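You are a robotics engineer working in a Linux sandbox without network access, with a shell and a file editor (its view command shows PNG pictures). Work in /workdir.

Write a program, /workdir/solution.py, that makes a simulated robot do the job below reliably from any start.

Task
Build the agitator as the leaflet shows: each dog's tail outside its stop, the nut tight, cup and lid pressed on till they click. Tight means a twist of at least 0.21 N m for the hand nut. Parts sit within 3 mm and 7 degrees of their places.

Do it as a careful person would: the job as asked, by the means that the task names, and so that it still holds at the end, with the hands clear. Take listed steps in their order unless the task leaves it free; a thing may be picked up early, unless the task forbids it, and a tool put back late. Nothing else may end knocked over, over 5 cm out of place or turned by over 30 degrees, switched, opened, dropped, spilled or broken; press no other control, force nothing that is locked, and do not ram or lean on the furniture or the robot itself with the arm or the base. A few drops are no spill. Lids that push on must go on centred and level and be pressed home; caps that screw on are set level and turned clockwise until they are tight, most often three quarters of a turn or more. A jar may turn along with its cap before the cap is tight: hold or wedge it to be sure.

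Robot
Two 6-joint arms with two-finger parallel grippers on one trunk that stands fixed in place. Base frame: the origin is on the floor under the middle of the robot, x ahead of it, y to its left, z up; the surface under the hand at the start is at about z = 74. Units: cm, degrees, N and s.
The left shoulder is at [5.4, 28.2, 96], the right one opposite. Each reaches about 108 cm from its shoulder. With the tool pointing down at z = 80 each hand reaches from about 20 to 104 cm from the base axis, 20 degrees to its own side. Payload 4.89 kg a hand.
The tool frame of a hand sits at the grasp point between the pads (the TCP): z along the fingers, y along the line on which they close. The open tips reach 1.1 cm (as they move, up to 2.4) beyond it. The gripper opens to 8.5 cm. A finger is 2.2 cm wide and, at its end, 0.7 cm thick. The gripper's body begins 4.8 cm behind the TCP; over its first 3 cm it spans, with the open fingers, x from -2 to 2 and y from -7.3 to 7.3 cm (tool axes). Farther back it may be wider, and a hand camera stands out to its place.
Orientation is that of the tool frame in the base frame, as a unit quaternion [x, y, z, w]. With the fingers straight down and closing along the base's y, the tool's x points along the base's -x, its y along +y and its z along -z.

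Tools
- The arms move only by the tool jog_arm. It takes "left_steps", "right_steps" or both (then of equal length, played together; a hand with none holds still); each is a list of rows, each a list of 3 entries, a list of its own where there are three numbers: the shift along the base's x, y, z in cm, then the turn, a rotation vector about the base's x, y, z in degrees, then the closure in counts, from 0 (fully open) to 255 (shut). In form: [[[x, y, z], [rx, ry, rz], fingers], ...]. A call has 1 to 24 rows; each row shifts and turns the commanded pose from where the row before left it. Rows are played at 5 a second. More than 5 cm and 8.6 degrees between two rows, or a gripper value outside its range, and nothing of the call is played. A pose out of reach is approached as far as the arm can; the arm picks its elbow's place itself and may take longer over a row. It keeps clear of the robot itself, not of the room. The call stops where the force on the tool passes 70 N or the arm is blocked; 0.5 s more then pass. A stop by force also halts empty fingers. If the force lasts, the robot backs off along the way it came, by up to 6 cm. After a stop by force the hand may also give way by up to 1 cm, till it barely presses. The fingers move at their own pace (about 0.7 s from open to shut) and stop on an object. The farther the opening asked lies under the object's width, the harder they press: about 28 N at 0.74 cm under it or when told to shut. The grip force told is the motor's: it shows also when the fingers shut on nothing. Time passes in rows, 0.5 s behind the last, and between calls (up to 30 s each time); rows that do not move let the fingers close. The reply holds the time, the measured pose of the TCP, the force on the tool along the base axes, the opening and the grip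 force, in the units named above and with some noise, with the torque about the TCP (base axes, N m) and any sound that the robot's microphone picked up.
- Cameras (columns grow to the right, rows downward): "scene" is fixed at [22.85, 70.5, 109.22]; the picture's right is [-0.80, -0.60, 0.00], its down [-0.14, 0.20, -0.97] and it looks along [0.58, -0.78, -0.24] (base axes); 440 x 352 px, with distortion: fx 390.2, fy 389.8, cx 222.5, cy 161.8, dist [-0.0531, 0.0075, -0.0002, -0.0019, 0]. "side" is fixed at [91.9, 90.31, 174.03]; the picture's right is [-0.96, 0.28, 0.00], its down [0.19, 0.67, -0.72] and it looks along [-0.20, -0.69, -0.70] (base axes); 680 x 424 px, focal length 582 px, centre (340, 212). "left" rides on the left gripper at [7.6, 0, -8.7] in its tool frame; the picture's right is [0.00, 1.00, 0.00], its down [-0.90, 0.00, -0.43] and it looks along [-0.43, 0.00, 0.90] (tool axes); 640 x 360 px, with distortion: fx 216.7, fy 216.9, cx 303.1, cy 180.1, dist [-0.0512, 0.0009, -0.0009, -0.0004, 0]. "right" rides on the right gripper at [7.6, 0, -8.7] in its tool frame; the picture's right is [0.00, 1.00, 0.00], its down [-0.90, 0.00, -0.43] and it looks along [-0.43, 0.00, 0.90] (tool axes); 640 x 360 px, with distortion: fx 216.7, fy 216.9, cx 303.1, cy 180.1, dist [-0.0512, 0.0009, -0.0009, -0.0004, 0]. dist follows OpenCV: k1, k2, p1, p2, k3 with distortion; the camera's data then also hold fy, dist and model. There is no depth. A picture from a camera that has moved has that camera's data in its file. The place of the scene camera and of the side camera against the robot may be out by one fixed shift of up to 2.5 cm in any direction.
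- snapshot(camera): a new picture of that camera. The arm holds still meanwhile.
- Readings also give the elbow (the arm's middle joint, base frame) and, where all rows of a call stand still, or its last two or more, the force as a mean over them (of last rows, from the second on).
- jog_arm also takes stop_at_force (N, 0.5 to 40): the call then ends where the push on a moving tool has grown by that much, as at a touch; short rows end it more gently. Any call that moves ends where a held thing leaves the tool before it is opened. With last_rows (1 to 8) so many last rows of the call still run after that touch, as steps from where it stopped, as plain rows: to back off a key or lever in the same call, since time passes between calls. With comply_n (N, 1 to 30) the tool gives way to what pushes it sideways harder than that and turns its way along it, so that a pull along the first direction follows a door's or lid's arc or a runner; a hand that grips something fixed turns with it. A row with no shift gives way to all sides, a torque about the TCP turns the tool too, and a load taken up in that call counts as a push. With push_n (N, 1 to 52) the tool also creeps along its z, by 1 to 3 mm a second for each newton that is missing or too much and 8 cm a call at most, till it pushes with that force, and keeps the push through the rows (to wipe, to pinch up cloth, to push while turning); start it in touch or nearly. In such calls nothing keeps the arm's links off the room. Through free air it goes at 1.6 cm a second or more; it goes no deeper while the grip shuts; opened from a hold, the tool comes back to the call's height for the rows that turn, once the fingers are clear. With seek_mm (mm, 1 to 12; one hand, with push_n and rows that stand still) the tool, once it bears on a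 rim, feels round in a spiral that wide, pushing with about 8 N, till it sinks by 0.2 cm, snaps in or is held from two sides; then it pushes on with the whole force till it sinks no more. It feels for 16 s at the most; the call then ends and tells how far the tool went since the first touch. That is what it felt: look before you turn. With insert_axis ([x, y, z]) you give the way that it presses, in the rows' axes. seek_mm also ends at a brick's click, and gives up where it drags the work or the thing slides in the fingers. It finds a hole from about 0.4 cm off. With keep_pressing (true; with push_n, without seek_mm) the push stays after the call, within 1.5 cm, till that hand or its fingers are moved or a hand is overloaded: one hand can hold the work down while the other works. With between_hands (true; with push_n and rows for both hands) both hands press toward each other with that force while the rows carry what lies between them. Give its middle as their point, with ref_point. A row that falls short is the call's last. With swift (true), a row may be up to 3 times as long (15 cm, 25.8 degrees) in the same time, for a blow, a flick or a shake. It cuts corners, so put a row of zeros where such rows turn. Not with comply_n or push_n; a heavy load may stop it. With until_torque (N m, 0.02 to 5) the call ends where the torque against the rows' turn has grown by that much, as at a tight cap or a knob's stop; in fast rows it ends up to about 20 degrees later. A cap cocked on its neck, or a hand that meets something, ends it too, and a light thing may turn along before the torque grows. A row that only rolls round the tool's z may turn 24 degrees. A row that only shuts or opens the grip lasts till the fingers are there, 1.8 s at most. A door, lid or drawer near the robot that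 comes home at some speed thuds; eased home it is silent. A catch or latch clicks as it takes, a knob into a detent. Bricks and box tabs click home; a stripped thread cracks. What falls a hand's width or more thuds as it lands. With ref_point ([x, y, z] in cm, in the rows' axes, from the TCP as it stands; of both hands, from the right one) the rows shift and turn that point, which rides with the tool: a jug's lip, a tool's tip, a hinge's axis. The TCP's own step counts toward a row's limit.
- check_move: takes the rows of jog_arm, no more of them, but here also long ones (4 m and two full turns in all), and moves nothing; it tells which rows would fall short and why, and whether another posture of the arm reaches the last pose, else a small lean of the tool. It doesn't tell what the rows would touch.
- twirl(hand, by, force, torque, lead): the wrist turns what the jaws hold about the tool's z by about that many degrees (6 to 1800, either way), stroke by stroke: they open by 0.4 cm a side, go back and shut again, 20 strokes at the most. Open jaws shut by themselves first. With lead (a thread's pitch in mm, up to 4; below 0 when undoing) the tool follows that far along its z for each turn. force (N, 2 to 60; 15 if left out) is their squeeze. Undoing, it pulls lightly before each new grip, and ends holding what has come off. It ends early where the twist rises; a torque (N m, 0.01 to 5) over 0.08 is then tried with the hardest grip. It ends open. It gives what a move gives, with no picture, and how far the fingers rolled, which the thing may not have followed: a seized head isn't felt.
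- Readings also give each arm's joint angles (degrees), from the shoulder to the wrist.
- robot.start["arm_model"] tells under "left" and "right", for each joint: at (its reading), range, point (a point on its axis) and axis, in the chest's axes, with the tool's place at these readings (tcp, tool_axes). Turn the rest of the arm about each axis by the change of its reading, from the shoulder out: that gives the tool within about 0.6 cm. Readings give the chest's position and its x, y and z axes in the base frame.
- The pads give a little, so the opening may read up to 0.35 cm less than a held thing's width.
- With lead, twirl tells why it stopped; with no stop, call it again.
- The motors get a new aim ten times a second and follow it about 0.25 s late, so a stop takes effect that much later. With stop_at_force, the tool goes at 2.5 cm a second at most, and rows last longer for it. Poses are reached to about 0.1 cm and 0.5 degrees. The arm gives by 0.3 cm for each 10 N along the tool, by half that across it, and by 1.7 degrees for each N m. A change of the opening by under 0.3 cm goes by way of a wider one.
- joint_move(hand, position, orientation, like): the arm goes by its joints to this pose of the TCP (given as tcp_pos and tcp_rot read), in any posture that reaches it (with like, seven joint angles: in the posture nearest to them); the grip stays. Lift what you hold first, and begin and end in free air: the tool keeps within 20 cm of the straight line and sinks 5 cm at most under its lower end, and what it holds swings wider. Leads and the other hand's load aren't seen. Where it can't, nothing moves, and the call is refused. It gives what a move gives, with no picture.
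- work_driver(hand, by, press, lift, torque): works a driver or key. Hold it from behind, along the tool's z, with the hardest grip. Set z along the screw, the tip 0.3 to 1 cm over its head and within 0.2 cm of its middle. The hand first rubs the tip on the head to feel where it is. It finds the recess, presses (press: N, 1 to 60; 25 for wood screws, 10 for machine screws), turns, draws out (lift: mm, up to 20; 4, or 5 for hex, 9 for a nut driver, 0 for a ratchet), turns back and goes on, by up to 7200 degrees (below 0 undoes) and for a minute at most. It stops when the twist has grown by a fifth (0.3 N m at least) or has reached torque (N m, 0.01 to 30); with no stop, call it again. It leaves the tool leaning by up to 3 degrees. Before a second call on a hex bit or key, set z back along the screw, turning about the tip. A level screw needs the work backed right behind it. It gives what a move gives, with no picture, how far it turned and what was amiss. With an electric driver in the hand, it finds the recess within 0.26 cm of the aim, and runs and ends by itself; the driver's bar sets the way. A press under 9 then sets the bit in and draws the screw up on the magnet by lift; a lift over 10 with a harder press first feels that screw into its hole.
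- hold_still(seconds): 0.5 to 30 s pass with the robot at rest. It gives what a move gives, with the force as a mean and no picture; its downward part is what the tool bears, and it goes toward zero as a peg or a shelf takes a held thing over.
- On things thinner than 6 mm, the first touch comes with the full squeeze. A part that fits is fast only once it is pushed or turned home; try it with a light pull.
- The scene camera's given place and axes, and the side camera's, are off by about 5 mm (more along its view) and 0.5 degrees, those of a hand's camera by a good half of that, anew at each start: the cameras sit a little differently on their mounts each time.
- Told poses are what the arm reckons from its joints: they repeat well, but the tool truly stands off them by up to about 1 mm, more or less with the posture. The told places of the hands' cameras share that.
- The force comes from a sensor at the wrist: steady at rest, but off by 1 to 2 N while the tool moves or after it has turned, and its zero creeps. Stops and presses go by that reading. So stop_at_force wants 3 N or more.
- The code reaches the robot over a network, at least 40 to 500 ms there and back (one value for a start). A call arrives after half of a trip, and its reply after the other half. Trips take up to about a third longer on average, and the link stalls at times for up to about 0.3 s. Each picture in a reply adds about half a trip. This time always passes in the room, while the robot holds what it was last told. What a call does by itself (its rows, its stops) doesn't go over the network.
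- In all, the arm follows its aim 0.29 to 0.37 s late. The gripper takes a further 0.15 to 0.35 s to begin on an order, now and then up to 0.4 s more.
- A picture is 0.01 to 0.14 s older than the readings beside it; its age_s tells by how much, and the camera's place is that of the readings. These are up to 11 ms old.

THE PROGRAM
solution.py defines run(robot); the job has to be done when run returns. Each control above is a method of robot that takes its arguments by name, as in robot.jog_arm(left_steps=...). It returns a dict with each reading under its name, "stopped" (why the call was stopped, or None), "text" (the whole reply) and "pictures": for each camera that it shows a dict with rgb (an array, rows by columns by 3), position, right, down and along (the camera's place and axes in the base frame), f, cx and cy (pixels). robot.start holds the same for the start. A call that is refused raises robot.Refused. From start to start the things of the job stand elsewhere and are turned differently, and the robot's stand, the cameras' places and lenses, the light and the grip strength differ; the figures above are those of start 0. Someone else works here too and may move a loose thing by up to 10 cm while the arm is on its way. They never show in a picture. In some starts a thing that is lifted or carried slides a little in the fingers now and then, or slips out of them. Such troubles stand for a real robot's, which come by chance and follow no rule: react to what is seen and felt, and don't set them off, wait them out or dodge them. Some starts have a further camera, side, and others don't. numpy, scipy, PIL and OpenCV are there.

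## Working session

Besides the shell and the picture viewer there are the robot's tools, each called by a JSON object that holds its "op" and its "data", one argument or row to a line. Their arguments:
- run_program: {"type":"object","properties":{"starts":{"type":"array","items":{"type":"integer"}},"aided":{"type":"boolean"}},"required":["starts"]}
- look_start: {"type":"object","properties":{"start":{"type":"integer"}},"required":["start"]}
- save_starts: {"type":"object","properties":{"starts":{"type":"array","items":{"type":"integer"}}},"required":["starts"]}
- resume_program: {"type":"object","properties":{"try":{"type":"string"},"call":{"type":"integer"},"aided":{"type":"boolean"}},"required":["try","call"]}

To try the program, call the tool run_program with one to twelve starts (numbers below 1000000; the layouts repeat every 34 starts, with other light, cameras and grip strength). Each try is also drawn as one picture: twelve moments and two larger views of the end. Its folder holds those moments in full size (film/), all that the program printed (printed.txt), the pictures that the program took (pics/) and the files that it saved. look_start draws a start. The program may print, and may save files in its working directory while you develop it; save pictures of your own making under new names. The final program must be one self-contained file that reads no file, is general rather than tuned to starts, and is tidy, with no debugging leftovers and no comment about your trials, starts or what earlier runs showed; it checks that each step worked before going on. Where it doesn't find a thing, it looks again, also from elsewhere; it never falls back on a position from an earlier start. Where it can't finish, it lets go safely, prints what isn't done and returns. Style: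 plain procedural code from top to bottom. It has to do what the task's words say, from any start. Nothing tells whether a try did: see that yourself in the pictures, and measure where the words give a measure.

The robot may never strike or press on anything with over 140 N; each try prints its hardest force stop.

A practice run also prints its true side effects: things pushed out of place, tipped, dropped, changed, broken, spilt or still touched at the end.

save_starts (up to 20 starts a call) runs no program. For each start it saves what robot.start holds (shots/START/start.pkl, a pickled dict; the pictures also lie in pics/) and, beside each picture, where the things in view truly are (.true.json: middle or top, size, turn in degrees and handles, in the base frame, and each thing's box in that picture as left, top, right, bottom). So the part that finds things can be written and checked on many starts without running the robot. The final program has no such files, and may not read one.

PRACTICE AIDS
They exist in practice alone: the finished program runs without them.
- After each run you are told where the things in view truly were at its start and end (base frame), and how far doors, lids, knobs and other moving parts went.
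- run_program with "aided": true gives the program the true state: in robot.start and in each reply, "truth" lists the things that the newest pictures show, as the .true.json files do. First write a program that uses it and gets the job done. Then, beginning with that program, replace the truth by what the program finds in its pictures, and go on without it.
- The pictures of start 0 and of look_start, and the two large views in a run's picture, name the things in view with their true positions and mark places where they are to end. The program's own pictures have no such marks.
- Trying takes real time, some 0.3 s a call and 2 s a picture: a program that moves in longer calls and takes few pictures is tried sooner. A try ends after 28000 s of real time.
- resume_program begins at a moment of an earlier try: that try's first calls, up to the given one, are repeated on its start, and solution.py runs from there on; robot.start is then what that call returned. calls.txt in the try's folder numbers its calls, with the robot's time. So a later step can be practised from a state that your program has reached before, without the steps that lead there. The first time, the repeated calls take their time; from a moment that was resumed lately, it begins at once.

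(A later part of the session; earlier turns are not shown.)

{"op": "run_program", "data": {
  "starts": [1,5,14,18,32,2,3,6,9,10,11,12],
  "aided": true
}}

```text
start 1: the program ran to its end; ended at 1004 s after 442 calls; force stops 1, the hardest at 74 N; side effects: none; picture: runs/020_start1/film.png
truly, at the start (base frame, cm): agitator base middle [84.7, 0.4, 86.8], turned -89.0 degrees; thrust ring middle [73.5, 18.8, 75.3], turned -89.0 degrees; auger middle [87.5, 25.9, 79.7], turned 25.0 degrees; dog cam middle [71.9, -37.3, 75.7], turned 144.0 degrees; drive dog middle [90.5, -28.5, 75.8], turned -40.0 degrees; drive dog middle [83.3, -37.1, 75.8], turned 97.0 degrees; drive dog middle [66.7, -12.6, 75.8], turned -179.0 degrees; drive dog middle [80.4, -25.9, 75.8], turned -116.0 degrees; retainer disc middle [74.3, 28.8, 76.0], turned -89.0 degrees; hand nut middle [76.2, 38.2, 75.7], turned -113.0 degrees; softener cup middle [91.0, -20.0, 79.1], turned -89.0 degrees; cup lid middle [91.9, -39.6, 76.1], turned 93.0 degrees
truly, at the end (base frame, cm): agitator base middle [84.7, 0.5, 86.8], turned -89.0 degrees; thrust ring middle [84.6, 0.6, 84.8], turned -90.0 degrees; auger middle [84.7, 0.6, 90.1], turned 1.0 degrees; dog cam middle [84.6, 0.5, 94.7], turned -179.0 degrees; drive dog middle [87.3, 1.1, 95.2], turned 0.0 degrees; drive dog middle [89.2, -11.7, 75.2], turned 38.0 degrees; drive dog middle [84.1, 3.2, 95.2], turned 91.0 degrees; drive dog middle [81.9, -0.1, 95.2], turned -179.0 degrees; retainer disc middle [74.3, 28.8, 76.0], turned -89.0 degrees; hand nut middle [76.2, 38.2, 75.7], turned -113.0 degrees; softener cup middle [91.0, -20.0, 79.1], turned -89.0 degrees; cup lid middle [91.9, -39.6, 76.1],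 turned 93.0 degrees

start 5: the program ran to its end; ended at 847 s after 463 calls; force stops 0; side effects: none; picture: runs/020_start5/film.png
truly, at the start (base frame, cm): agitator base middle [82.6, -15.4, 86.8], turned -90.0 degrees; thrust ring middle [84.3, 11.0, 75.3], turned 24.0 degrees; auger middle [72.2, 25.6, 79.7], turned -12.0 degrees; dog cam middle [77.8, -35.9, 75.7], turned 11.0 degrees; drive dog middle [94.1, -48.4, 75.8], turned 172.0 degrees; drive dog middle [73.2, -48.4, 75.8], turned 170.0 degrees; drive dog middle [67.6, -47.7, 75.8], turned 2.0 degrees; drive dog middle [63.8, -41.4, 75.8], turned 34.0 degrees; retainer disc middle [69.4, 10.5, 76.0], turned 89.0 degrees; hand nut middle [87.2, 4.0, 75.7], turned -78.0 degrees; softener cup middle [88.6, -35.9, 79.1], turned -90.0 degrees; cup lid middle [85.7, -51.2, 76.1], turned 77.0 degrees
truly, at the end (base frame, cm): agitator base middle [82.5, -15.3, 86.8], turned -90.0 degrees; thrust ring middle [82.4, -15.3, 84.8], turned 13.0 degrees; auger middle [82.5, -15.4, 90.1], turned -38.0 degrees; dog cam middle [82.5, -15.3, 94.7], turned 2.0 degrees; drive dog middle [79.7, -16.0, 95.2], turned -179.0 degrees; drive dog middle [83.1, -18.0, 95.2], turned -88.0 degrees; drive dog middle [85.2, -14.7, 95.2], turned 0.0 degrees; drive dog middle [81.8, -12.6, 95.2], turned 88.0 degrees; retainer disc middle [82.5, -15.3, 96.4], turned 69.0 degrees; hand nut middle [82.5, -15.3, 98.3], turned -133.0 degrees; softener cup middle [82.5, -15.4, 98.7], turned -60.0 degrees; cup lid middle [82.5, -15.4, 103.5], turned 118.0 degrees

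start 14: the program ran to its end; ended at 926 s after 491 calls; force stops 0; side effects: none; picture: runs/020_start14/film.png
truly, at the start (base frame, cm): agitator base middle [79.6, -1.7, 86.8], turned -91.0 degrees; thrust ring middle [75.8, 18.5, 75.3], turned 167.0 degrees; auger middle [91.1, 24.7, 79.7], turned 109.0 degrees; dog cam middle [69.1, -44.5, 75.7], turned -123.0 degrees; drive dog middle [72.7, -28.8, 75.8], turned 131.0 degrees; drive dog middle [61.7, -21.8, 75.8], turned 137.0 degrees; drive dog middle [67.4, -20.6, 75.8], turned -150.0 degrees; drive dog middle [62.2, -30.7, 75.8], turned 154.0 degrees; retainer disc middle [77.4, 42.8, 76.0], turned -90.0 degrees; hand nut middle [91.0, 15.8, 75.7], turned -30.0 degrees; softener cup middle [85.4, -22.2, 79.1], turned -91.0 degrees; cup lid middle [87.2, -41.4, 76.1], turned -100.0 degrees
truly, at the end (base frame, cm): agitator base middle [79.6, -1.7, 86.8], turned -90.0 degrees; thrust ring middle [79.6, -1.7, 84.8], turned 170.0 degrees; auger middle [79.6, -1.7, 90.1], turned 94.0 degrees; dog cam middle [79.6, -1.7, 94.7], turned -92.0 degrees; drive dog middle [82.3, -1.2, 95.2], turned -2.0 degrees; drive dog middle [78.5, 0.7, 95.1], turned 112.0 degrees; drive dog middle [80.1, -4.4, 95.2], turned -92.0 degrees; drive dog middle [76.8, -2.2, 95.2], turned 178.0 degrees; retainer disc middle [79.6, -1.7, 96.4], turned -128.0 degrees; hand nut middle [79.6, -1.7, 98.3], turned -55.0 degrees; softener cup middle [79.6, -1.7, 98.7], turned -78.0 degrees; cup lid middle [79.6, -1.7, 103.5], turned -72.0 degrees

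start 18: the program ran to its end; ended at 1092 s after 599 calls; force stops 0; side effects: none; picture: runs/020_start18/film.png
truly, at the start (base frame, cm): agitator base middle [87.2, 2.9, 86.8], turned -90.0 degrees; thrust ring middle [88.8, 41.9, 75.3], turned -25.0 degrees; auger middle [88.8, 27.7, 79.7], turned 58.0 degrees; dog cam middle [71.3, -19.0, 75.7], turned -60.0 degrees; drive dog middle [75.5, -39.4, 75.8], turned -137.0 degrees; drive dog middle [80.6, -14.9, 75.8], turned 124.0 degrees; drive dog middle [84.5, -34.6, 75.8], turned -176.0 degrees; drive dog middle [77.1, -34.3, 75.8], turned 141.0 degrees; retainer disc middle [77.3, 31.5, 76.0], turned -90.0 degrees; hand nut middle [70.4, 36.7, 75.7], turned 70.0 degrees; softener cup middle [89.3, -21.6, 79.1], turned -167.0 degrees; cup lid middle [95.6, -36.4, 76.1], turned 180.0 degrees
truly, at the end (base frame, cm): agitator base middle [87.5, 2.6, 86.8], turned -106.0 degrees; thrust ring middle [87.4, 2.7, 84.8], turned -68.0 degrees; auger middle [87.4, 2.6, 90.1], turned 32.0 degrees; dog cam middle [87.4, 2.7, 94.7], turned -17.0 degrees; drive dog middle [90.2, 2.5, 95.2], turned -16.0 degrees; drive dog middle [87.7, 5.5, 95.2], turned 70.0 degrees; drive dog middle [84.6, 2.9, 95.2], turned 163.0 degrees; retainer disc middle [87.4, 2.7, 96.4], turned -133.0 degrees; hand nut middle [87.5, 2.6, 98.3], turned -39.0 degrees; softener cup middle [87.4, 2.6, 98.7], turned -155.0 degrees; cup lid middle [87.4, 2.6, 103.5], turned -140.0 degrees

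start 32: the program ran to its end; ended at 785 s after 416 calls; force stops 0; side effects: none; picture: runs/020_start32/film.png
truly, at the start (base frame, cm): agitator base middle [52.1, 62.8, 86.8], turned -46.0 degrees; thrust ring middle [36.9, 77.2, 75.3], turned -134.0 degrees; auger middle [43.2, 85.9, 79.7], turned 20.0 degrees; dog cam middle [72.1, 25.2, 75.7], turned -171.0 degrees; drive dog middle [63.0, 30.7, 75.8], turned 149.0 degrees; drive dog middle [57.8, 43.7, 75.8], turned -140.0 degrees; drive dog middle [53.5, 37.7, 75.8], turned -101.0 degrees; drive dog middle [63.4, 38.1, 75.8], turned -77.0 degrees; retainer disc middle [21.7, 95.4, 76.0], turned 100.0 degrees; hand nut middle [28.3, 82.6, 75.7], turned -122.0 degrees; softener cup middle [66.7, 47.6, 79.1], turned -71.0 degrees; cup lid middle [84.0, 36.1, 76.1], turned 83.0 degrees
truly, at the end (base frame, cm): agitator base middle [52.1, 62.8, 86.8], turned -46.0 degrees; thrust ring middle [52.1, 62.8, 84.8], turned -158.0 degrees; auger middle [52.1, 62.9, 90.1], turned -13.0 degrees; dog cam middle [52.1, 62.8, 94.7], turned -136.0 degrees; drive dog middle [50.6, 60.5, 95.2], turned -131.0 degrees; drive dog middle [49.8, 64.3, 95.2], turned 137.0 degrees; drive dog middle [54.4, 61.3, 95.2], turned -44.0 degrees; drive dog middle [53.6, 65.1, 95.2], turned 45.0 degrees; retainer disc middle [52.1, 62.8, 96.4], turned 51.0 degrees; hand nut middle [44.8, 56.2, 76.3], turned 48.0 degrees; softener cup middle [66.7, 47.6, 79.1], turned -71.0 degrees; cup lid middle [84.0, 36.1, 76.1], turned 83.0 degrees

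start 2: the program ran to its end; ended at 1361 s after 692 calls; force stops 0; side effects: none; picture: runs/020_start2/film.png
truly, at the start (base frame, cm): agitator base middle [78.7, -6.3, 86.8], turned -91.0 degrees; thrust ring middle [79.9, 36.0, 75.3], turned 143.0 degrees; auger middle [78.6, 16.9, 79.7], turned 37.0 degrees; dog cam middle [69.6, -29.5, 75.7], turned 37.0 degrees; drive dog middle [59.7, -37.3, 75.8], turned -21.0 degrees; drive dog middle [61.1, -31.4, 75.8], turned 44.0 degrees; drive dog middle [68.1, -37.5, 75.8], turned 136.0 degrees; drive dog middle [89.5, -24.0, 75.8], turned 157.0 degrees; retainer disc middle [64.6, 23.5, 76.0], turned -76.0 degrees; hand nut middle [80.8, 27.1, 75.7], turned -25.0 degrees; softener cup middle [66.4, -47.5, 79.1], turned 75.0 degrees; cup lid middle [82.6, -43.8, 76.1], turned 11.0 degrees
truly, at the end (base frame, cm): agitator base middle [81.3, -1.0, 86.8], turned -86.0 degrees; thrust ring middle [81.2, -1.0, 84.9], turned 121.0 degrees; auger middle [81.3, -0.9, 90.2], turned 56.0 degrees; dog cam middle [81.3, -1.0, 94.7], turned 4.0 degrees; drive dog middle [80.5, 1.6, 95.2], turned 91.0 degrees; drive dog middle [83.9, -0.3, 95.2], turned 5.0 degrees; drive dog middle [82.0, -3.7, 95.2], turned -84.0 degrees; drive dog middle [78.6, -1.8, 95.2], turned -176.0 degrees; retainer disc middle [81.3, -1.0, 96.4], turned -90.0 degrees; hand nut middle [81.3, -1.0, 98.3], turned -72.0 degrees; softener cup middle [82.3, -4.4, 97.9], turned 114.0 degrees; cup lid middle [82.6, -43.8, 76.1], turned 11.0 degrees

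start 3: the program ran to its end; ended at 1140 s after 522 calls; force stops 0; side effects: none; picture: runs/020_start3/film.png
truly, at the start (base frame, cm): agitator base middle [81.0, -0.5, 86.8], turned -85.0 degrees; thrust ring middle [73.4, 22.0, 75.3], turned 10.0 degrees; auger middle [83.6, 23.9, 79.7], turned 81.0 degrees; dog cam middle [70.7, -41.6, 75.7], turned -170.0 degrees; drive dog middle [75.6, -30.1, 75.8], turned -112.0 degrees; drive dog middle [74.5, -21.1, 75.8], turned -124.0 degrees; drive dog middle [70.4, -24.8, 75.8], turned -168.0 degrees; drive dog middle [68.7, -34.8, 75.8], turned 3.0 degrees; retainer disc middle [76.1, 44.2, 76.0], turned -133.0 degrees; hand nut middle [67.3, 39.5, 75.7], turned 79.0 degrees; softener cup middle [90.0, -23.3, 79.1], turned -73.0 degrees; cup lid middle [89.0, -42.7, 76.1], turned 68.0 degrees
truly, at the end (base frame, cm): agitator base middle [81.0, -0.4, 86.8], turned -86.0 degrees; thrust ring middle [80.9, -0.3, 84.8], turned -1.0 degrees; auger middle [81.0, -0.4, 90.1], turned 68.0 degrees; dog cam middle [81.0, -0.3, 94.7], turned -177.0 degrees; drive dog middle [78.3, -1.0, 95.2], turned -176.0 degrees; drive dog middle [81.7, -3.0, 95.2], turned -84.0 degrees; drive dog middle [80.3, 2.3, 95.2], turned 95.0 degrees; drive dog middle [83.7, 0.3, 95.2], turned 0.0 degrees; retainer disc middle [81.1, -0.3, 96.4], turned -165.0 degrees; hand nut middle [81.0, -0.4, 98.3], turned 12.0 degrees; softener cup middle [81.0, -0.4, 98.7], turned -59.0 degrees; cup lid middle [81.0, -0.4, 103.5], turned 112.0 degrees

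start 6: the program ran to its end; ended at 962 s after 495 calls; force stops 0; side effects: none; picture: runs/020_start6/film.png
truly, at the start (base frame, cm): agitator base middle [86.3, -6.4, 86.8], turned -85.0 degrees; thrust ring middle [70.5, 15.7, 75.3], turned 49.0 degrees; auger middle [95.2, 22.5, 79.7], turned -88.0 degrees; dog cam middle [79.4, -26.5, 75.7], turned -85.0 degrees; drive dog middle [76.1, -47.5, 75.8], turned -43.0 degrees; drive dog middle [98.8, -47.3, 75.8], turned 84.0 degrees; drive dog middle [70.7, -41.3, 75.8], turned 84.0 degrees; drive dog middle [68.8, -23.3, 75.8], turned 4.0 degrees; retainer disc middle [81.3, 36.0, 76.0], turned -112.0 degrees; hand nut middle [86.4, 17.2, 75.7], turned 17.0 degrees; softener cup middle [93.9, -26.3, 79.1], turned -85.0 degrees; cup lid middle [85.1, -43.4, 76.1], turned -108.0 degrees
truly, at the end (base frame, cm): agitator base middle [86.2, -6.6, 86.8], turned -86.0 degrees; thrust ring middle [86.2, -6.7, 84.8], turned 26.0 degrees; auger middle [86.2, -6.7, 90.1], turned -104.0 degrees; dog cam middle [86.2, -6.6, 94.7], turned -85.0 degrees; drive dog middle [88.9, -5.7, 95.2], turned 5.0 degrees; drive dog middle [85.5, -3.9, 95.2], turned 93.0 degrees; drive dog middle [83.6, -7.4, 95.2], turned -175.0 degrees; drive dog middle [87.1, -9.2, 95.2], turned -85.0 degrees; retainer disc middle [86.3, -6.6, 96.4], turned -154.0 degrees; hand nut middle [86.2, -6.6, 98.3], turned -37.0 degrees; softener cup middle [86.2, -6.7, 98.7], turned -73.0 degrees; cup lid middle [86.2, -6.7, 103.5], turned -83.0 degrees

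start 9: the program ran to its end; ended at 1289 s after 592 calls; force stops 0; side effects: none; picture: runs/020_start9/film.png
truly, at the start (base frame, cm): agitator base middle [86.3, -4.4, 86.8], turned -89.0 degrees; thrust ring middle [84.0, 28.6, 75.3], turned 104.0 degrees; auger middle [95.0, 25.2, 79.7], turned 83.0 degrees; dog cam middle [76.9, -24.4, 75.7], turned -54.0 degrees; drive dog middle [83.4, -40.0, 75.8], turned 38.0 degrees; drive dog middle [79.4, -42.9, 75.8], turned -119.0 degrees; drive dog middle [68.9, -41.9, 75.8], turned -80.0 degrees; drive dog middle [94.2, -33.3, 75.8], turned -33.0 degrees; retainer disc middle [72.1, 28.0, 76.0], turned 50.0 degrees; hand nut middle [84.4, 35.9, 75.7], turned 118.0 degrees; softener cup middle [92.7, -24.8, 79.1], turned -89.0 degrees; cup lid middle [93.9, -42.9, 76.1], turned 179.0 degrees
truly, at the end (base frame, cm): agitator base middle [86.3, -4.4, 86.8], turned -89.0 degrees; thrust ring middle [86.2, -4.4, 84.8], turned 58.0 degrees; auger middle [86.3, -4.5, 90.1], turned 58.0 degrees; dog cam middle [86.3, -4.4, 94.7], turned -89.0 degrees; drive dog middle [85.7, -1.8, 95.2], turned 93.0 degrees; drive dog middle [76.5, -15.8, 75.2], turned -146.0 degrees; drive dog middle [83.6, -5.1, 95.2], turned -179.0 degrees; drive dog middle [86.9, -7.2, 95.2], turned -88.0 degrees; retainer disc middle [72.1, 28.0, 76.0], turned 50.0 degrees; hand nut middle [84.4, 35.9, 75.7], turned 118.0 degrees; softener cup middle [92.7, -24.8, 79.1], turned -89.0 degrees; cup lid middle [93.9, -42.9, 76.1], turned 179.0 degrees

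start 10: the program ran to its end; ended at 988 s after 485 calls; force stops 0; side effects: none; picture: runs/020_start10/film.png
truly, at the start (base frame, cm): agitator base middle [81.1, -5.3, 86.8], turned -93.0 degrees; thrust ring middle [72.4, 31.3, 75.3], turned -50.0 degrees; auger middle [94.1, 15.0, 79.7], turned 120.0 degrees; dog cam middle [67.8, -24.9, 75.7], turned 16.0 degrees; drive dog middle [61.4, -38.9, 75.8], turned 88.0 degrees; drive dog middle [78.9, -25.0, 75.8], turned 166.0 degrees; drive dog middle [83.8, -36.3, 75.8], turned -149.0 degrees; drive dog middle [83.0, -47.7, 75.8], turned 176.0 degrees; retainer disc middle [92.1, 27.5, 76.0], turned 71.0 degrees; hand nut middle [75.3, 21.3, 75.7], turned 180.0 degrees; softener cup middle [87.4, -28.2, 79.1], turned 5.0 degrees; cup lid middle [73.7, -40.8, 76.1], turned 1.0 degrees
truly, at the end (base frame, cm): agitator base middle [81.0, -5.3, 86.8], turned -93.0 degrees; thrust ring middle [81.0, -5.3, 84.8], turned -71.0 degrees; auger middle [81.1, -5.3, 90.1], turned 109.0 degrees; dog cam middle [81.0, -5.3, 94.7], turned -4.0 degrees; drive dog middle [83.8, -4.9, 95.2], turned 0.0 degrees; drive dog middle [81.4, -8.0, 95.2], turned -94.0 degrees; drive dog middle [78.3, -5.7, 95.2], turned 176.0 degrees; drive dog middle [80.7, -2.5, 95.2], turned 87.0 degrees; retainer disc middle [81.1, -5.3, 96.4], turned 49.0 degrees; hand nut middle [81.0, -5.3, 98.3], turned 158.0 degrees; softener cup middle [81.1, -5.3, 98.7], turned 20.0 degrees; cup lid middle [81.1, -5.3, 103.5], turned 38.0 degrees

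start 11: the program ran to its end; ended at 1192 s after 613 calls; force stops 0; side effects: none; picture: runs/020_start11/film.png
truly, at the start (base frame, cm): agitator base middle [78.1, -1.0, 86.8], turned -89.0 degrees; thrust ring middle [83.0, 33.9, 75.3], turned 47.0 degrees; auger middle [88.9, 21.0, 79.7], turned -11.0 degrees; dog cam middle [64.4, -21.0, 75.7], turned 83.0 degrees; drive dog middle [60.7, 2.7, 75.8], turned -173.0 degrees; drive dog middle [92.1, -34.5, 75.8], turned -179.0 degrees; drive dog middle [86.9, -35.4, 75.8], turned 165.0 degrees; drive dog middle [68.7, -40.9, 75.8], turned 169.0 degrees; retainer disc middle [64.9, 32.0, 76.0], turned 171.0 degrees; hand nut middle [73.4, 40.6, 75.7], turned 98.0 degrees; softener cup middle [84.4, -26.1, 79.1], turned 90.0 degrees; cup lid middle [76.1, -41.6, 76.1], turned -86.0 degrees
truly, at the end (base frame, cm): agitator base middle [78.1, -1.0, 86.8], turned -89.0 degrees; thrust ring middle [78.1, -1.0, 84.8], turned 57.0 degrees; auger middle [78.1, -1.0, 90.1], turned -22.0 degrees; dog cam middle [78.1, -1.0, 94.7], turned 90.0 degrees; drive dog middle [75.3, -1.6, 95.2], turned 180.0 degrees; drive dog middle [78.6, -3.8, 95.2], turned -90.0 degrees; drive dog middle [81.2, 0.3, 95.7], turned -172.0 degrees; drive dog middle [77.5, 1.6, 95.2], turned 97.0 degrees; retainer disc middle [64.9, 32.0, 76.0], turned 171.0 degrees; hand nut middle [73.4, 40.6, 75.7], turned 98.0 degrees; softener cup middle [84.4, -26.1, 79.1], turned 90.0 degrees; cup lid middle [76.1, -41.6, 76.1], turned -86.0 degrees

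start 12: the program ran to its end; ended at 962 s after 486 calls; force stops 0; side effects: none; picture: runs/020_start12/film.png
truly, at the start (base frame, cm): agitator base middle [78.7, 5.9, 86.8], turned -92.0 degrees; thrust ring middle [72.0, 48.5, 75.3], turned -51.0 degrees; auger middle [84.0, 41.6, 79.7], turned -16.0 degrees; dog cam middle [69.4, -13.2, 75.7], turned -92.0 degrees; drive dog middle [66.2, -28.2, 75.8], turned 164.0 degrees; drive dog middle [81.6, -24.2, 75.8], turned -19.0 degrees; drive dog middle [75.8, -22.2, 75.8], turned 10.0 degrees; drive dog middle [61.9, -24.1, 75.8], turned 84.0 degrees; retainer disc middle [69.3, 39.0, 76.0], turned 170.0 degrees; hand nut middle [63.1, 24.4, 75.7], turned 50.0 degrees; softener cup middle [83.9, -14.8, 79.1], turned -92.0 degrees; cup lid middle [77.7, -37.1, 76.1], turned -111.0 degrees
truly, at the end (base frame, cm): agitator base middle [83.8, 11.1, 86.8], turned -92.0 degrees; thrust ring middle [83.8, 11.0, 84.8], turned -80.0 degrees; auger middle [83.8, 11.0, 90.1], turned -35.0 degrees; dog cam middle [83.8, 11.0, 94.7], turned -91.0 degrees; drive dog middle [81.0, 10.5, 95.2], turned 179.0 degrees; drive dog middle [86.6, 11.6, 95.2], turned -3.0 degrees; drive dog middle [83.3, 13.7, 95.2], turned 87.0 degrees; drive dog middle [84.3, 8.3, 95.2], turned -92.0 degrees; retainer disc middle [83.8, 11.0, 96.4], turned 150.0 degrees; hand nut middle [83.8, 11.1, 98.3], turned 2.0 degrees; softener cup middle [83.8, 11.0, 98.7], turned -80.0 degrees; cup lid middle [83.8, 11.0, 103.5], turned -66.0 degrees
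```

```bash
cd /workdir && wc -l src/* && cat src/a_model.py src/b_vision.py
```

```text
  169 src/a_model.py
  256 src/b_vision.py
  239 src/c_arm.py
  146 src/d_plan.py
  286 src/e_find.py
  309 src/f_steps.py
   73 src/g_run.py
 1478 total
"""Builds the agitator: ring, auger, cam, four dogs, disc, nut, cup and lid."""
import itertools

import cv2
import numpy as np
from scipy.spatial.transform import Rotation

UP = np.array([0.0, 0.0, 1.0])
FLIP = np.diag([-1.0, 1.0, -1.0])
HANDS = ("left", "right")
state = {}


class Trouble(Exception):
    """A step did not work."""


# ---------------------------------------------------------------- geometry

def turn(vector):
    return Rotation.from_rotvec(vector, degrees=True).as_matrix()


def turn_z(angle):
    c, s = np.cos(np.radians(angle)), np.sin(np.radians(angle))
    return np.array([[c, -s, 0.0], [s, c, 0.0], [0.0, 0.0, 1.0]])


def turn_vector(matrix):
    return Rotation.from_matrix(matrix).as_rotvec(degrees=True)


def wrap(angle, period=360.0):
    return (angle + period / 2) % period - period / 2


def bearing(vector):
    return float(np.degrees(np.arctan2(vector[1], vector[0])))


def flat_distance(a, b):
    return float(np.hypot(a[0] - b[0], a[1] - b[1]))


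def yaw_of(matrix):
    return bearing([matrix[0, 0] + matrix[1, 1], matrix[1, 0] - matrix[0, 1]])


def tilt_of(matrix):
    return float(np.degrees(np.arccos(min(1.0, matrix[2, 2]))))


def tool_rotation(heading, lean):
    """Fingers down, their tips leaning towards the heading; the camera is then behind them."""
    return turn_z(heading) @ turn([0.0, -lean, 0.0]) @ FLIP


# ---------------------------------------------------------------- shapes (cm)

def circle(radius, x=0.0, y=0.0, start=0.0, end=360.0):
    """Points of an outline and their outward normals; a radius below 0 makes a hole."""
    count = int(np.clip(abs(radius) * 20, 10, 72))
    angles = np.radians(np.linspace(start, end, count, endpoint=False))
    normals = np.stack([np.cos(angles), np.sin(angles)], 1)
    return np.array([x, y]) + abs(radius) * normals, np.sign(radius) * normals


def polyline(corners, spacing=0.25):
    points, normals = [], []
    for a, b in zip(np.array(corners[:-1]), np.array(corners[1:])):
        length = np.linalg.norm(b - a)
        count = int(length / spacing) + 2
        points.append(np.linspace(a, b, count))
        normals.append(np.tile([(b - a)[1] / length, -(b - a)[0] / length], (count, 1)))
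    return np.vstack(points), np.vstack(normals)


def square(half):
    corners = [(half, half), (-half, half), (-half, -half), (half, -half), (half, half)]
    return polyline(corners if half > 0 else corners[::-1])


def quarters(points):
    return [np.array(points) @ turn_z(90 * k).T for k in range(4)]


STUD_TOP, PIN_RADIUS, PIN_TOP, PLATE_TOP, DOG_HEIGHT, TAIL_ANGLE = 23.8, 2.6, 1.55, 0.4, 1.8, 67.0
PINS = quarters([PIN_RADIUS, 0.0, 0.0])
HEAD = circle(0.6, start=48, end=325)
TAIL = polyline([(0.45, -0.42), (1.78, -0.155), (1.78, 0.155), (0.45, 0.42)], 0.2)
FINS = [line @ turn_z(45).T for side in (-0.25, 0.25)
        for ends in ([(3.4, side, 8.53), (5.8, side, 6.29)], [(6.3, side, 5.87), (10.2, side, 2.93)])
        for line in quarters(ends + [(0.03, side, 0)])]

# walls: (outline, top, bottom or None); lines: straight edges (end, end, side from which they show);
# solids, and bulk that the camera can see past: upright tubes (x, y, inner radius, outer radius, bottom, top)
SHAPES = {
    "base": dict(
        walls=[(circle(11.18), 0.45, None), (circle(3.0), 9.6, None), (circle(1.69), 18.85, 9.6),
               (square(0.68), 20.2, 19.1), (circle(0.385), 23.65, 20.25)],
        lines=FINS,
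        solids=[(0, 0, 0, 11.18, 0, 0.45), (0, 0, 0, 3.0, 0, 9.6), (0, 0, 0, 1.69, 9.6, 18.85),
                (0, 0, 0, 0.68, 18.85, 20.2), (0, 0, 0, 0.385, 20.2, 23.8)],
        bulk=[(0, 0, 0, r, 0, top) for r, top in ((11.2, 3.5), (9.5, 5.0), (7.5, 7.0), (5.0, 9.0), (1.69, 19.1))]),
    "ring": dict(
        walls=[(circle(2.88), 0.85, 0.0), (circle(-1.81), 0.85, 0.0)],
        solids=[(0, 0, 1.81, 2.88, 0, 0.85)]),
    "auger": dict(
        walls=[(circle(4.38), 9.65, 8.2), (circle(-4.0), 9.65, 8.5), (circle(-1.73), 8.5, None)],
        solids=[(0, 0, 4.0, 4.38, 8.5, 9.65), (0, 0, 1.73, 4.38, 8.2, 8.5), (0, 0, 1.73, 3.3, 0, 8.2)],
        bulk=[(0, 0, 0, 4.55, 0, 8.0)]),
    "cam": dict(
        walls=[(circle(3.79), PLATE_TOP, 0.0), (square(1.045), 1.4, PLATE_TOP), (square(-0.74), 1.4, None)]
        + [(circle(0.19, x, y), PIN_TOP, PLATE_TOP) for x, y, _ in PINS],
        solids=[(0, 0, 0, 3.79, 0, PLATE_TOP), (0, 0, 0, 1.045, PLATE_TOP, 1.4)]
        + [(x, y, 0, 0.19, PLATE_TOP, PIN_TOP) for x, y, _ in PINS]),
    "dog": dict(
        walls=[((np.vstack([HEAD[0], TAIL[0]]), np.vstack([HEAD[1], TAIL[1]])), DOG_HEIGHT, 0.0),
               (circle(-0.245), DOG_HEIGHT, None)],
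        solids=[(x, 0, 0, r, 0, DOG_HEIGHT) for x, r in ((0, 0.6), (0.7, 0.36), (1.2, 0.26), (1.6, 0.18))]),
    "disc": dict(
        walls=[(circle(3.69), 1.0, None), (circle(1.25), 2.15, 1.0), (circle(-0.41), 2.18, None)],
        solids=[(0, 0, 0, 3.69, 0.7, 1.0), (0, 0, 0, 1.25, 1.0, 2.15)]),
    "nut": dict(
        walls=[(circle(1.39), 1.5, 0.0), (circle(-0.4), 1.5, None)],
        solids=[(0, 0, 0, 1.39, 0, 1.5)]),
    "cup": dict(
        walls=[(circle(4.73), 8.45, 0.0), (circle(-4.41), 8.45, 5.4)],
        solids=[(0, 0, 4.41, 4.73, 0, 8.45), (0, 0, 0, 4.73, 5.0, 5.4)]),
    "lid": dict(
        walls=[(circle(4.745), 0.88, None), (circle(1.3), 2.3, 0.88)],
        solids=[(0, 0, 0, 4.745, 0.5, 0.88), (0, 0, 0, 1.3, 0.88, 2.3)]),
    "rest": dict(
        walls=[(circle(1.47), 0.75, 0.0), (circle(-1.0), 0.75, 0.0)],
        solids=[(0, 0, 0, 1.47, 0, 0.75)]),
    "leaflet": dict(
        walls=[], solids=[],
        lines=[np.array(ends + [UP]) for ends in ([(0, -21, 0), (0, 21, 0)], [(0, -21, 0), (9.65, -21, 26.5)],
                                                  [(0, 21, 0), (9.65, 21, 26.5)])]),
}


def new_thing(kind, position, yaw=0.0):
    """A thing's position is the middle of its underside; a dog's x axis runs along its tail."""
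    state["named"] = state.get("named", 0) + 1
    return dict(name=state["named"], kind=kind, pos=np.array(position, float), rot=turn_z(yaw), place="table")


def radius_of(kind):
    return max([np.hypot(x, y) + outer for x, y, _, outer, _, _ in SHAPES[kind]["solids"]], default=0.0)


def fingertip(width):
    """How far the fingertips stand beyond the TCP at this opening."""
    return float(np.sqrt(33.05 - (width / 2 - 0.57) ** 2) - 3.29)


def gripper_pieces(width):
    """Convex pieces of the gripper: a polygon in the tool's y and z, and a half width along x."""
    a, t = width / 2, fingertip(width)
    knee_y, knee_z = 6.3 + 0.07 * width, -6.3 - 0.28 * width
    side = [([(a, t), (a + 0.72, t), (a + 0.72, t - 3.75), (a, t - 3.75)], 1.1),
            ([(a + 0.7, t - 0.65), (a + 1.1, t - 0.65), (a + 1.15, t - 1.5), (a + 0.7, t - 1.5)], 0.75),
            ([(a + 0.7, t - 1.5), (a + 1.15, t - 1.5), (a + 1.4, t - 4.2), (a + 0.7, t - 4.2)], 1.3),
            ([(a + 0.1, t - 3.9), (a + 1.3, t - 4.0), (a + 3.1, t - 4.7), (a + 3.1, t - 5.4), (a + 0.1, t - 5.0)], 1.2),
            ([(a + 0.1, t - 4.9), (a + 1.3, t - 4.9), (2.0, -7.7), (0.7, -7.7)], 1.95),
            ([(a + 3.1, t - 4.9), (a + 1.5, t - 5.0), (knee_y - 2.2, knee_z), (knee_y, knee_z)], 1.0)]
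    pieces = [(np.array(corners) * [sign, 1], half) for corners, half in side for sign in (1, -1)]
    return pieces + [(np.array([(-3.0, -5.9), (3.0, -5.9), (3.6, -8.0), (-3.6, -8.0)]), 3.2)]


# ---------------------------------------------------------------- pictures

def slopes(image):
    """The strength of the edges in an image, and their direction as a vector at twice its angle."""
    gx, gy = (np.atleast_3d(cv2.Sobel(image, -1, *order, scale=0.125)) for order in ((1, 0), (0, 1)))
    return (gx * gx + gy * gy).sum(2), np.dstack([(gx * gx - gy * gy).sum(2), 2 * (gx * gy).sum(2)])


def edge_data(image):
    power, grain = slopes(image)
    noise = float(np.median(power)) + 0.05
    return dict(image=image, grain=grain / (power + 8 * noise)[..., None], noise=np.sqrt(noise))


def make_view(picture, hand):
    image = cv2.GaussianBlur(picture["rgb"].astype(np.float32), (0, 0), 0.7)
    view = dict(edge_data(image), hand=hand, lens=picture, tool=tool_pose(hand), width=opening(hand),
                pos=np.array(picture["position"], float),
                rot=np.array([picture["right"], picture["down"], picture["along"]], float).T)
    view["free"] = finger_mask(view)
    unclipped = image[image.max(2) < 250]
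    white = np.median(unclipped[unclipped.sum(1) >= np.percentile(unclipped.sum(1), 92)], axis=0)
    view["orange"] = dict(view, **edge_data(image[..., 0] - image[..., 2] * (white[0] / white[2])))
    return view


def suited(view, group):
    """The dogs stand out best where only the orange of a picture is kept."""
    return view["orange"] if group[0]["kind"] == "dog" else view


def camera_pose(view):
    error = state["camera_error"][view["hand"]]
    return view["pos"] + view["rot"] @ error[:3], view["rot"] @ turn(error[3:])


def to_pixels(view, local):
    lens = view["lens"]
    depth = np.maximum(local[..., 2], 0.5)
    x, y = np.clip(local[..., 0] / depth, -2.3, 2.3), np.clip(local[..., 1] / depth, -1.4, 1.4)
    k1, k2, p1, p2, k3 = map(float, lens.get("dist", [0] * 5))
    r = x * x + y * y
    scale = 1 + r * (k1 + r * (k2 + r * k3))
    return np.stack([lens["f"] * (x * scale + 2 * p1 * x * y + p2 * (r + 2 * x * x)) + lens["cx"],
                     lens.get("fy", lens["f"]) * (y * scale + p1 * (r + 2 * y * y) + 2 * p2 * x * y) + lens["cy"]], -1)


def project(view, points):
    position, rotation = camera_pose(view)
    return to_pixels(view, (points - position) @ rotation)


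def sample(image, pixels, method=cv2.INTER_LINEAR):
    return cv2.remap(image, pixels.astype(np.float32), None, method)


def finger_mask(view):
    """1 where the picture shows the room, 0 on the gripper and at the border."""
    position, rotation = view["tool"]
    free = np.zeros(view["image"].shape[:2], np.uint8)
    free[1:-1, 1:-1] = 1
    for corners, half in gripper_pieces(view["width"]):
        points = np.array([(x, y, z) for x in (-half, half) for y, z in corners])
        pixels = project(view, position + points @ rotation.T)
        cv2.fillConvexPoly(free, cv2.convexHull(np.round(pixels).astype(np.int32)), 0)
    return cv2.erode(free, np.ones((7, 7), np.uint8)).astype(np.float32)


def model_edges(kind, eye):
    """Points and directions of the edges that face an eye, in the thing's own frame."""
    points, directions = [], []

    def add_line(a, b, spacing):
        count = int(np.clip(np.linalg.norm(b - a) / spacing, 2, 20))
        points.append(a + np.outer((np.arange(count) + 1) / (count + 1), b - a))
        directions.append(np.tile((b - a) / np.linalg.norm(b - a), (count, 1)))

    for (outline, normals), top, bottom in SHAPES[kind]["walls"]:
        facing = ((eye[:2] - outline) * normals).sum(1)
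        along = np.stack([-normals[:, 1], normals[:, 0], 0 * facing], 1)
        rims = [(top, (facing > 0) | (eye[2] > top))] + ([] if bottom is None else [(bottom, facing > 0)])
        for height, shown in rims:
            points.append(np.insert(outline[shown], 2, height, axis=1))
            directions.append(along[shown])
        if bottom is not None:
            for i in np.flatnonzero((facing > 0) != np.roll(facing > 0, 1)):
                spot = outline[i] + (outline[i - 1] - outline[i]) * facing[i] / (facing[i] - facing[i - 1])
                add_line(np.append(spot, bottom), np.append(spot, top), 0.3)
    for a, b, side in SHAPES[kind].get("lines", []):
        if (eye - a) @ side > 0:
            add_line(a, b, 0.8)
    return np.vstack(points), np.vstack(directions)


def hidden(points, eye, things):
    """Which points lie behind one of the things."""
    result = np.zeros(len(points), bool)
    for thing in things:
        start = (points - thing["pos"]) @ thing["rot"]
        ray = (eye - points) @ thing["rot"]
        rise = np.where(abs(ray[:, 2]) < 1e-6, 1e-6, ray[:, 2])
        for x, y, inner, outer, bottom, top in SHAPES[thing["kind"]]["solids"]:
            ends = np.clip([(bottom + 0.03 - start[:, 2]) / rise, (top - 0.03 - start[:, 2]) / rise], 0, 1)
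            enter, leave = ends.min(0), ends.max(0)
            offset = start[:, :2] - (x, y)
            nearest = np.clip(-(offset * ray[:, :2]).sum(1) / (ray[:, :2] ** 2).sum(1).clip(1e-9), enter, leave)
            radii = [np.hypot(*(offset + s[:, None] * ray[:, :2]).T) for s in (nearest, enter, leave)]
            result |= (leave > enter) & (radii[0] < outer - 0.04) & (np.maximum(*radii[1:]) > inner + 0.04)
    return result


def visible_edges(view, group):
    """The edges of a group of things that a view should show, in the base frame."""
    eye = camera_pose(view)[0]
    points, directions = [], []
    for thing in group:
        p, d = model_edges(thing["kind"], (eye - thing["pos"]) @ thing["rot"])
        points.append(thing["pos"] + p @ thing["rot"].T)
        directions.append(d @ thing["rot"].T)
    points, directions = np.vstack(points), np.vstack(directions)
    others = [t for t in state["things"] if all(t["name"] != g["name"] for g in group)]
    shown = sample(view["free"], project(view, points)[None])[0] > 0.9
    shown &= ~hidden(points, eye, list(group) + others)
    return points[shown], directions[shown]


def pixel_normals(view, points, directions):
    pixels = project(view, points)
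    along = project(view, points + 0.02 * directions) - pixels
    along /= np.linalg.norm(along, axis=1).clip(1e-9)[:, None]
    return pixels, np.stack([-along[:, 1], along[:, 0]], 1)


def find_edges(view, pixels, normals, reach):
    """How far along each normal the best edge lies (pixels), and how clear it is (0 to 1)."""
    steps = np.arange(-reach - 1, reach + 1.01, 0.25)
    line = pixels[:, None] + steps[None, :, None] * normals[:, None]
    along = normals[:, None, ::-1] * [1, -1]
    profile = np.atleast_3d(sum(sample(view["image"], line + k * along, cv2.INTER_CUBIC) for k in (-0.9, 0, 0.9)) / 3)
    slope = np.linalg.norm(profile[:, 4:] - profile[:, :-4], axis=2)
    steps = steps[3:-3]
    peaks = (slope[:, 1:-1] >= slope[:, 2:]) & (slope[:, 1:-1] >= slope[:, :-2])
    merit = np.sqrt(slope[:, 1:-1]) * peaks * np.exp(-0.5 * (steps / reach) ** 2)
    best, rows = merit.argmax(1), np.arange(len(pixels))
    before, peak, after = (slope[rows, best + k] for k in range(3))
    offsets = steps[best] + 0.25 * np.clip(0.5 * (before - after) / np.minimum(before - 2 * peak + after, -1e-6), -1, 1)
    return offsets, (merit.max(1) > 0) * peak ** 3 / (peak ** 3 + (3.5 * view["noise"]) ** 3)


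def pivot_of(group):
    """A group turns about its first member, a held part about the place where it is gripped."""
    return group[0]["pos"] + (group[0]["rot"] @ group[0]["grip"] if group[0]["place"] == "hand" else 0)


def displace(group, change):
    """Shifts (cm) and turns (degrees) a group of things."""
    pivot, rotation = pivot_of(group), turn(change[3:])
    for thing in group:
        thing["pos"] = pivot + change[:3] + rotation @ (thing["pos"] - pivot)
        thing["rot"] = rotation @ thing["rot"]


def moved(group, change):
    """A displaced copy of a group."""
    copy = [dict(thing) for thing in group]
    displace(copy, change)
    return copy


def fit(views, groups, freedom, reaches=(3, 2, 1.5, 1.5), camera_freedom=(0,) * 6):
    """Moves the groups, and the camera on its mount, until their edges lie on those in the views.

    The freedoms are the expected errors: three in cm and three in degrees."""
    spread = np.concatenate([np.tile(freedom, len(groups)), camera_freedom]).astype(float)
    total = np.zeros(len(spread))
    for reach in reaches:
        rows, offsets, clarity = [np.zeros((0, len(spread)))], [[]], [[]]
        for view in views:
            eye, axes = camera_pose(view)
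            for k, group in enumerate(groups):
                points, directions = visible_edges(view, group)
                if len(points) < 6:
                    continue
                pixels, normals = pixel_normals(view, points, directions)
                local = (points - eye) @ axes
                slope = np.stack([((to_pixels(view, local + 0.01 * axis) - pixels) * normals).sum(1) / 0.01
                                  for axis in np.eye(3)], 1)
                row = np.zeros((len(points), len(spread)))
                row[:, 6 * k:6 * k + 3] = slope @ axes.T
                row[:, 6 * k + 3:6 * k + 6] = np.radians(np.cross(points - pivot_of(group), slope @ axes.T))
                row[:, -6:] = np.hstack([-slope, np.radians(np.cross(slope, local))])
                offset, clear = find_edges(suited(view, group), pixels, normals, reach)
                rows.append(row * spread)
                offsets.append(offset)
                clarity.append(clear)
        rows, offsets, clarity = np.vstack(rows), np.concatenate(offsets), np.concatenate(clarity)
        step = np.zeros(len(spread))
        for _ in range(6):
            weights = clarity / (1 + ((offsets - rows @ step) / (0.3 * reach)) ** 2)
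            step = np.linalg.solve(rows.T @ (rows * weights[:, None]) + np.eye(len(spread)),
                                   rows.T @ (weights * offsets) - total)
        total += step
        for k, group in enumerate(groups):
            displace(group, (step * spread)[6 * k:6 * k + 6])
        state["camera_error"][views[0]["hand"]] += (step * spread)[-6:]


def agreement(view, group):
    """The share of a group's expected edges that the view shows, and how many were expected."""
    points, directions = visible_edges(view, group)
    if len(points) < 6:
        return 0.0, 0
    offsets, clarity = find_edges(suited(view, group), *pixel_normals(view, points, directions), 2.5)
    return float(np.mean(clarity * np.exp(-0.5 * (offsets / 0.7) ** 2))), len(points)


def scan(views, group, changes):
    """A rough score for each of many small changes of a group's pose."""
    pivot, score, count = pivot_of(group), np.zeros(len(changes)), 15
    rotations = turn(changes[:, 3:]).transpose(0, 2, 1) if changes[:, 3:].any() else np.eye(3)
    for view in views:
        points, directions = (a[::1 + len(a) // 90] for a in visible_edges(view, group))
        if len(points) < 6:
            continue
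        normals = pixel_normals(view, points, directions)[1]
        wanted = np.stack([normals[:, 0] ** 2 - normals[:, 1] ** 2, 2 * normals.prod(1)], 1)
        eye, axes = camera_pose(view)
        local = (points - pivot) @ (rotations @ axes) + ((pivot - eye + changes[:, :3]) @ axes)[:, None]
        pixels = to_pixels(view, local.astype(np.float32))
        score += ((sample(suited(view, group)["grain"], pixels) * wanted).sum(2) * sample(view["free"], pixels)).sum(1)
        count += len(points)
    return score / count


def level_grid(span, spacing):
    steps = np.arange(-round(span / spacing), round(span / spacing) + 1) * spacing
    return np.array([(x, y, 0, 0, 0, 0) for x in steps for y in steps], float)


def follow(view, group, changes, freedom, tries=1, margin=0.02):
    """Fits a group from where it was expected, and from the likeliest changes if that is better by the margin."""
    score, starts = scan([view], group, changes), [np.zeros(6)]
    scale = np.ptp(changes, axis=0).clip(1e-6)
    for _ in range(tries):
        starts.append(changes[score.argmax()])
        score[np.linalg.norm((changes - starts[-1]) / scale, axis=1) < 0.25] = -1
    results = []
    for start in starts:
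        trial = moved(group, start)
        fit([view], [trial], freedom)
        results.append((agreement(view, trial)[0] - margin * start.any(), trial))
    for thing, found in zip(group, max(results, key=lambda result: result[0])[1]):
        thing.update(found)
    return agreement(view, group)[0]
```

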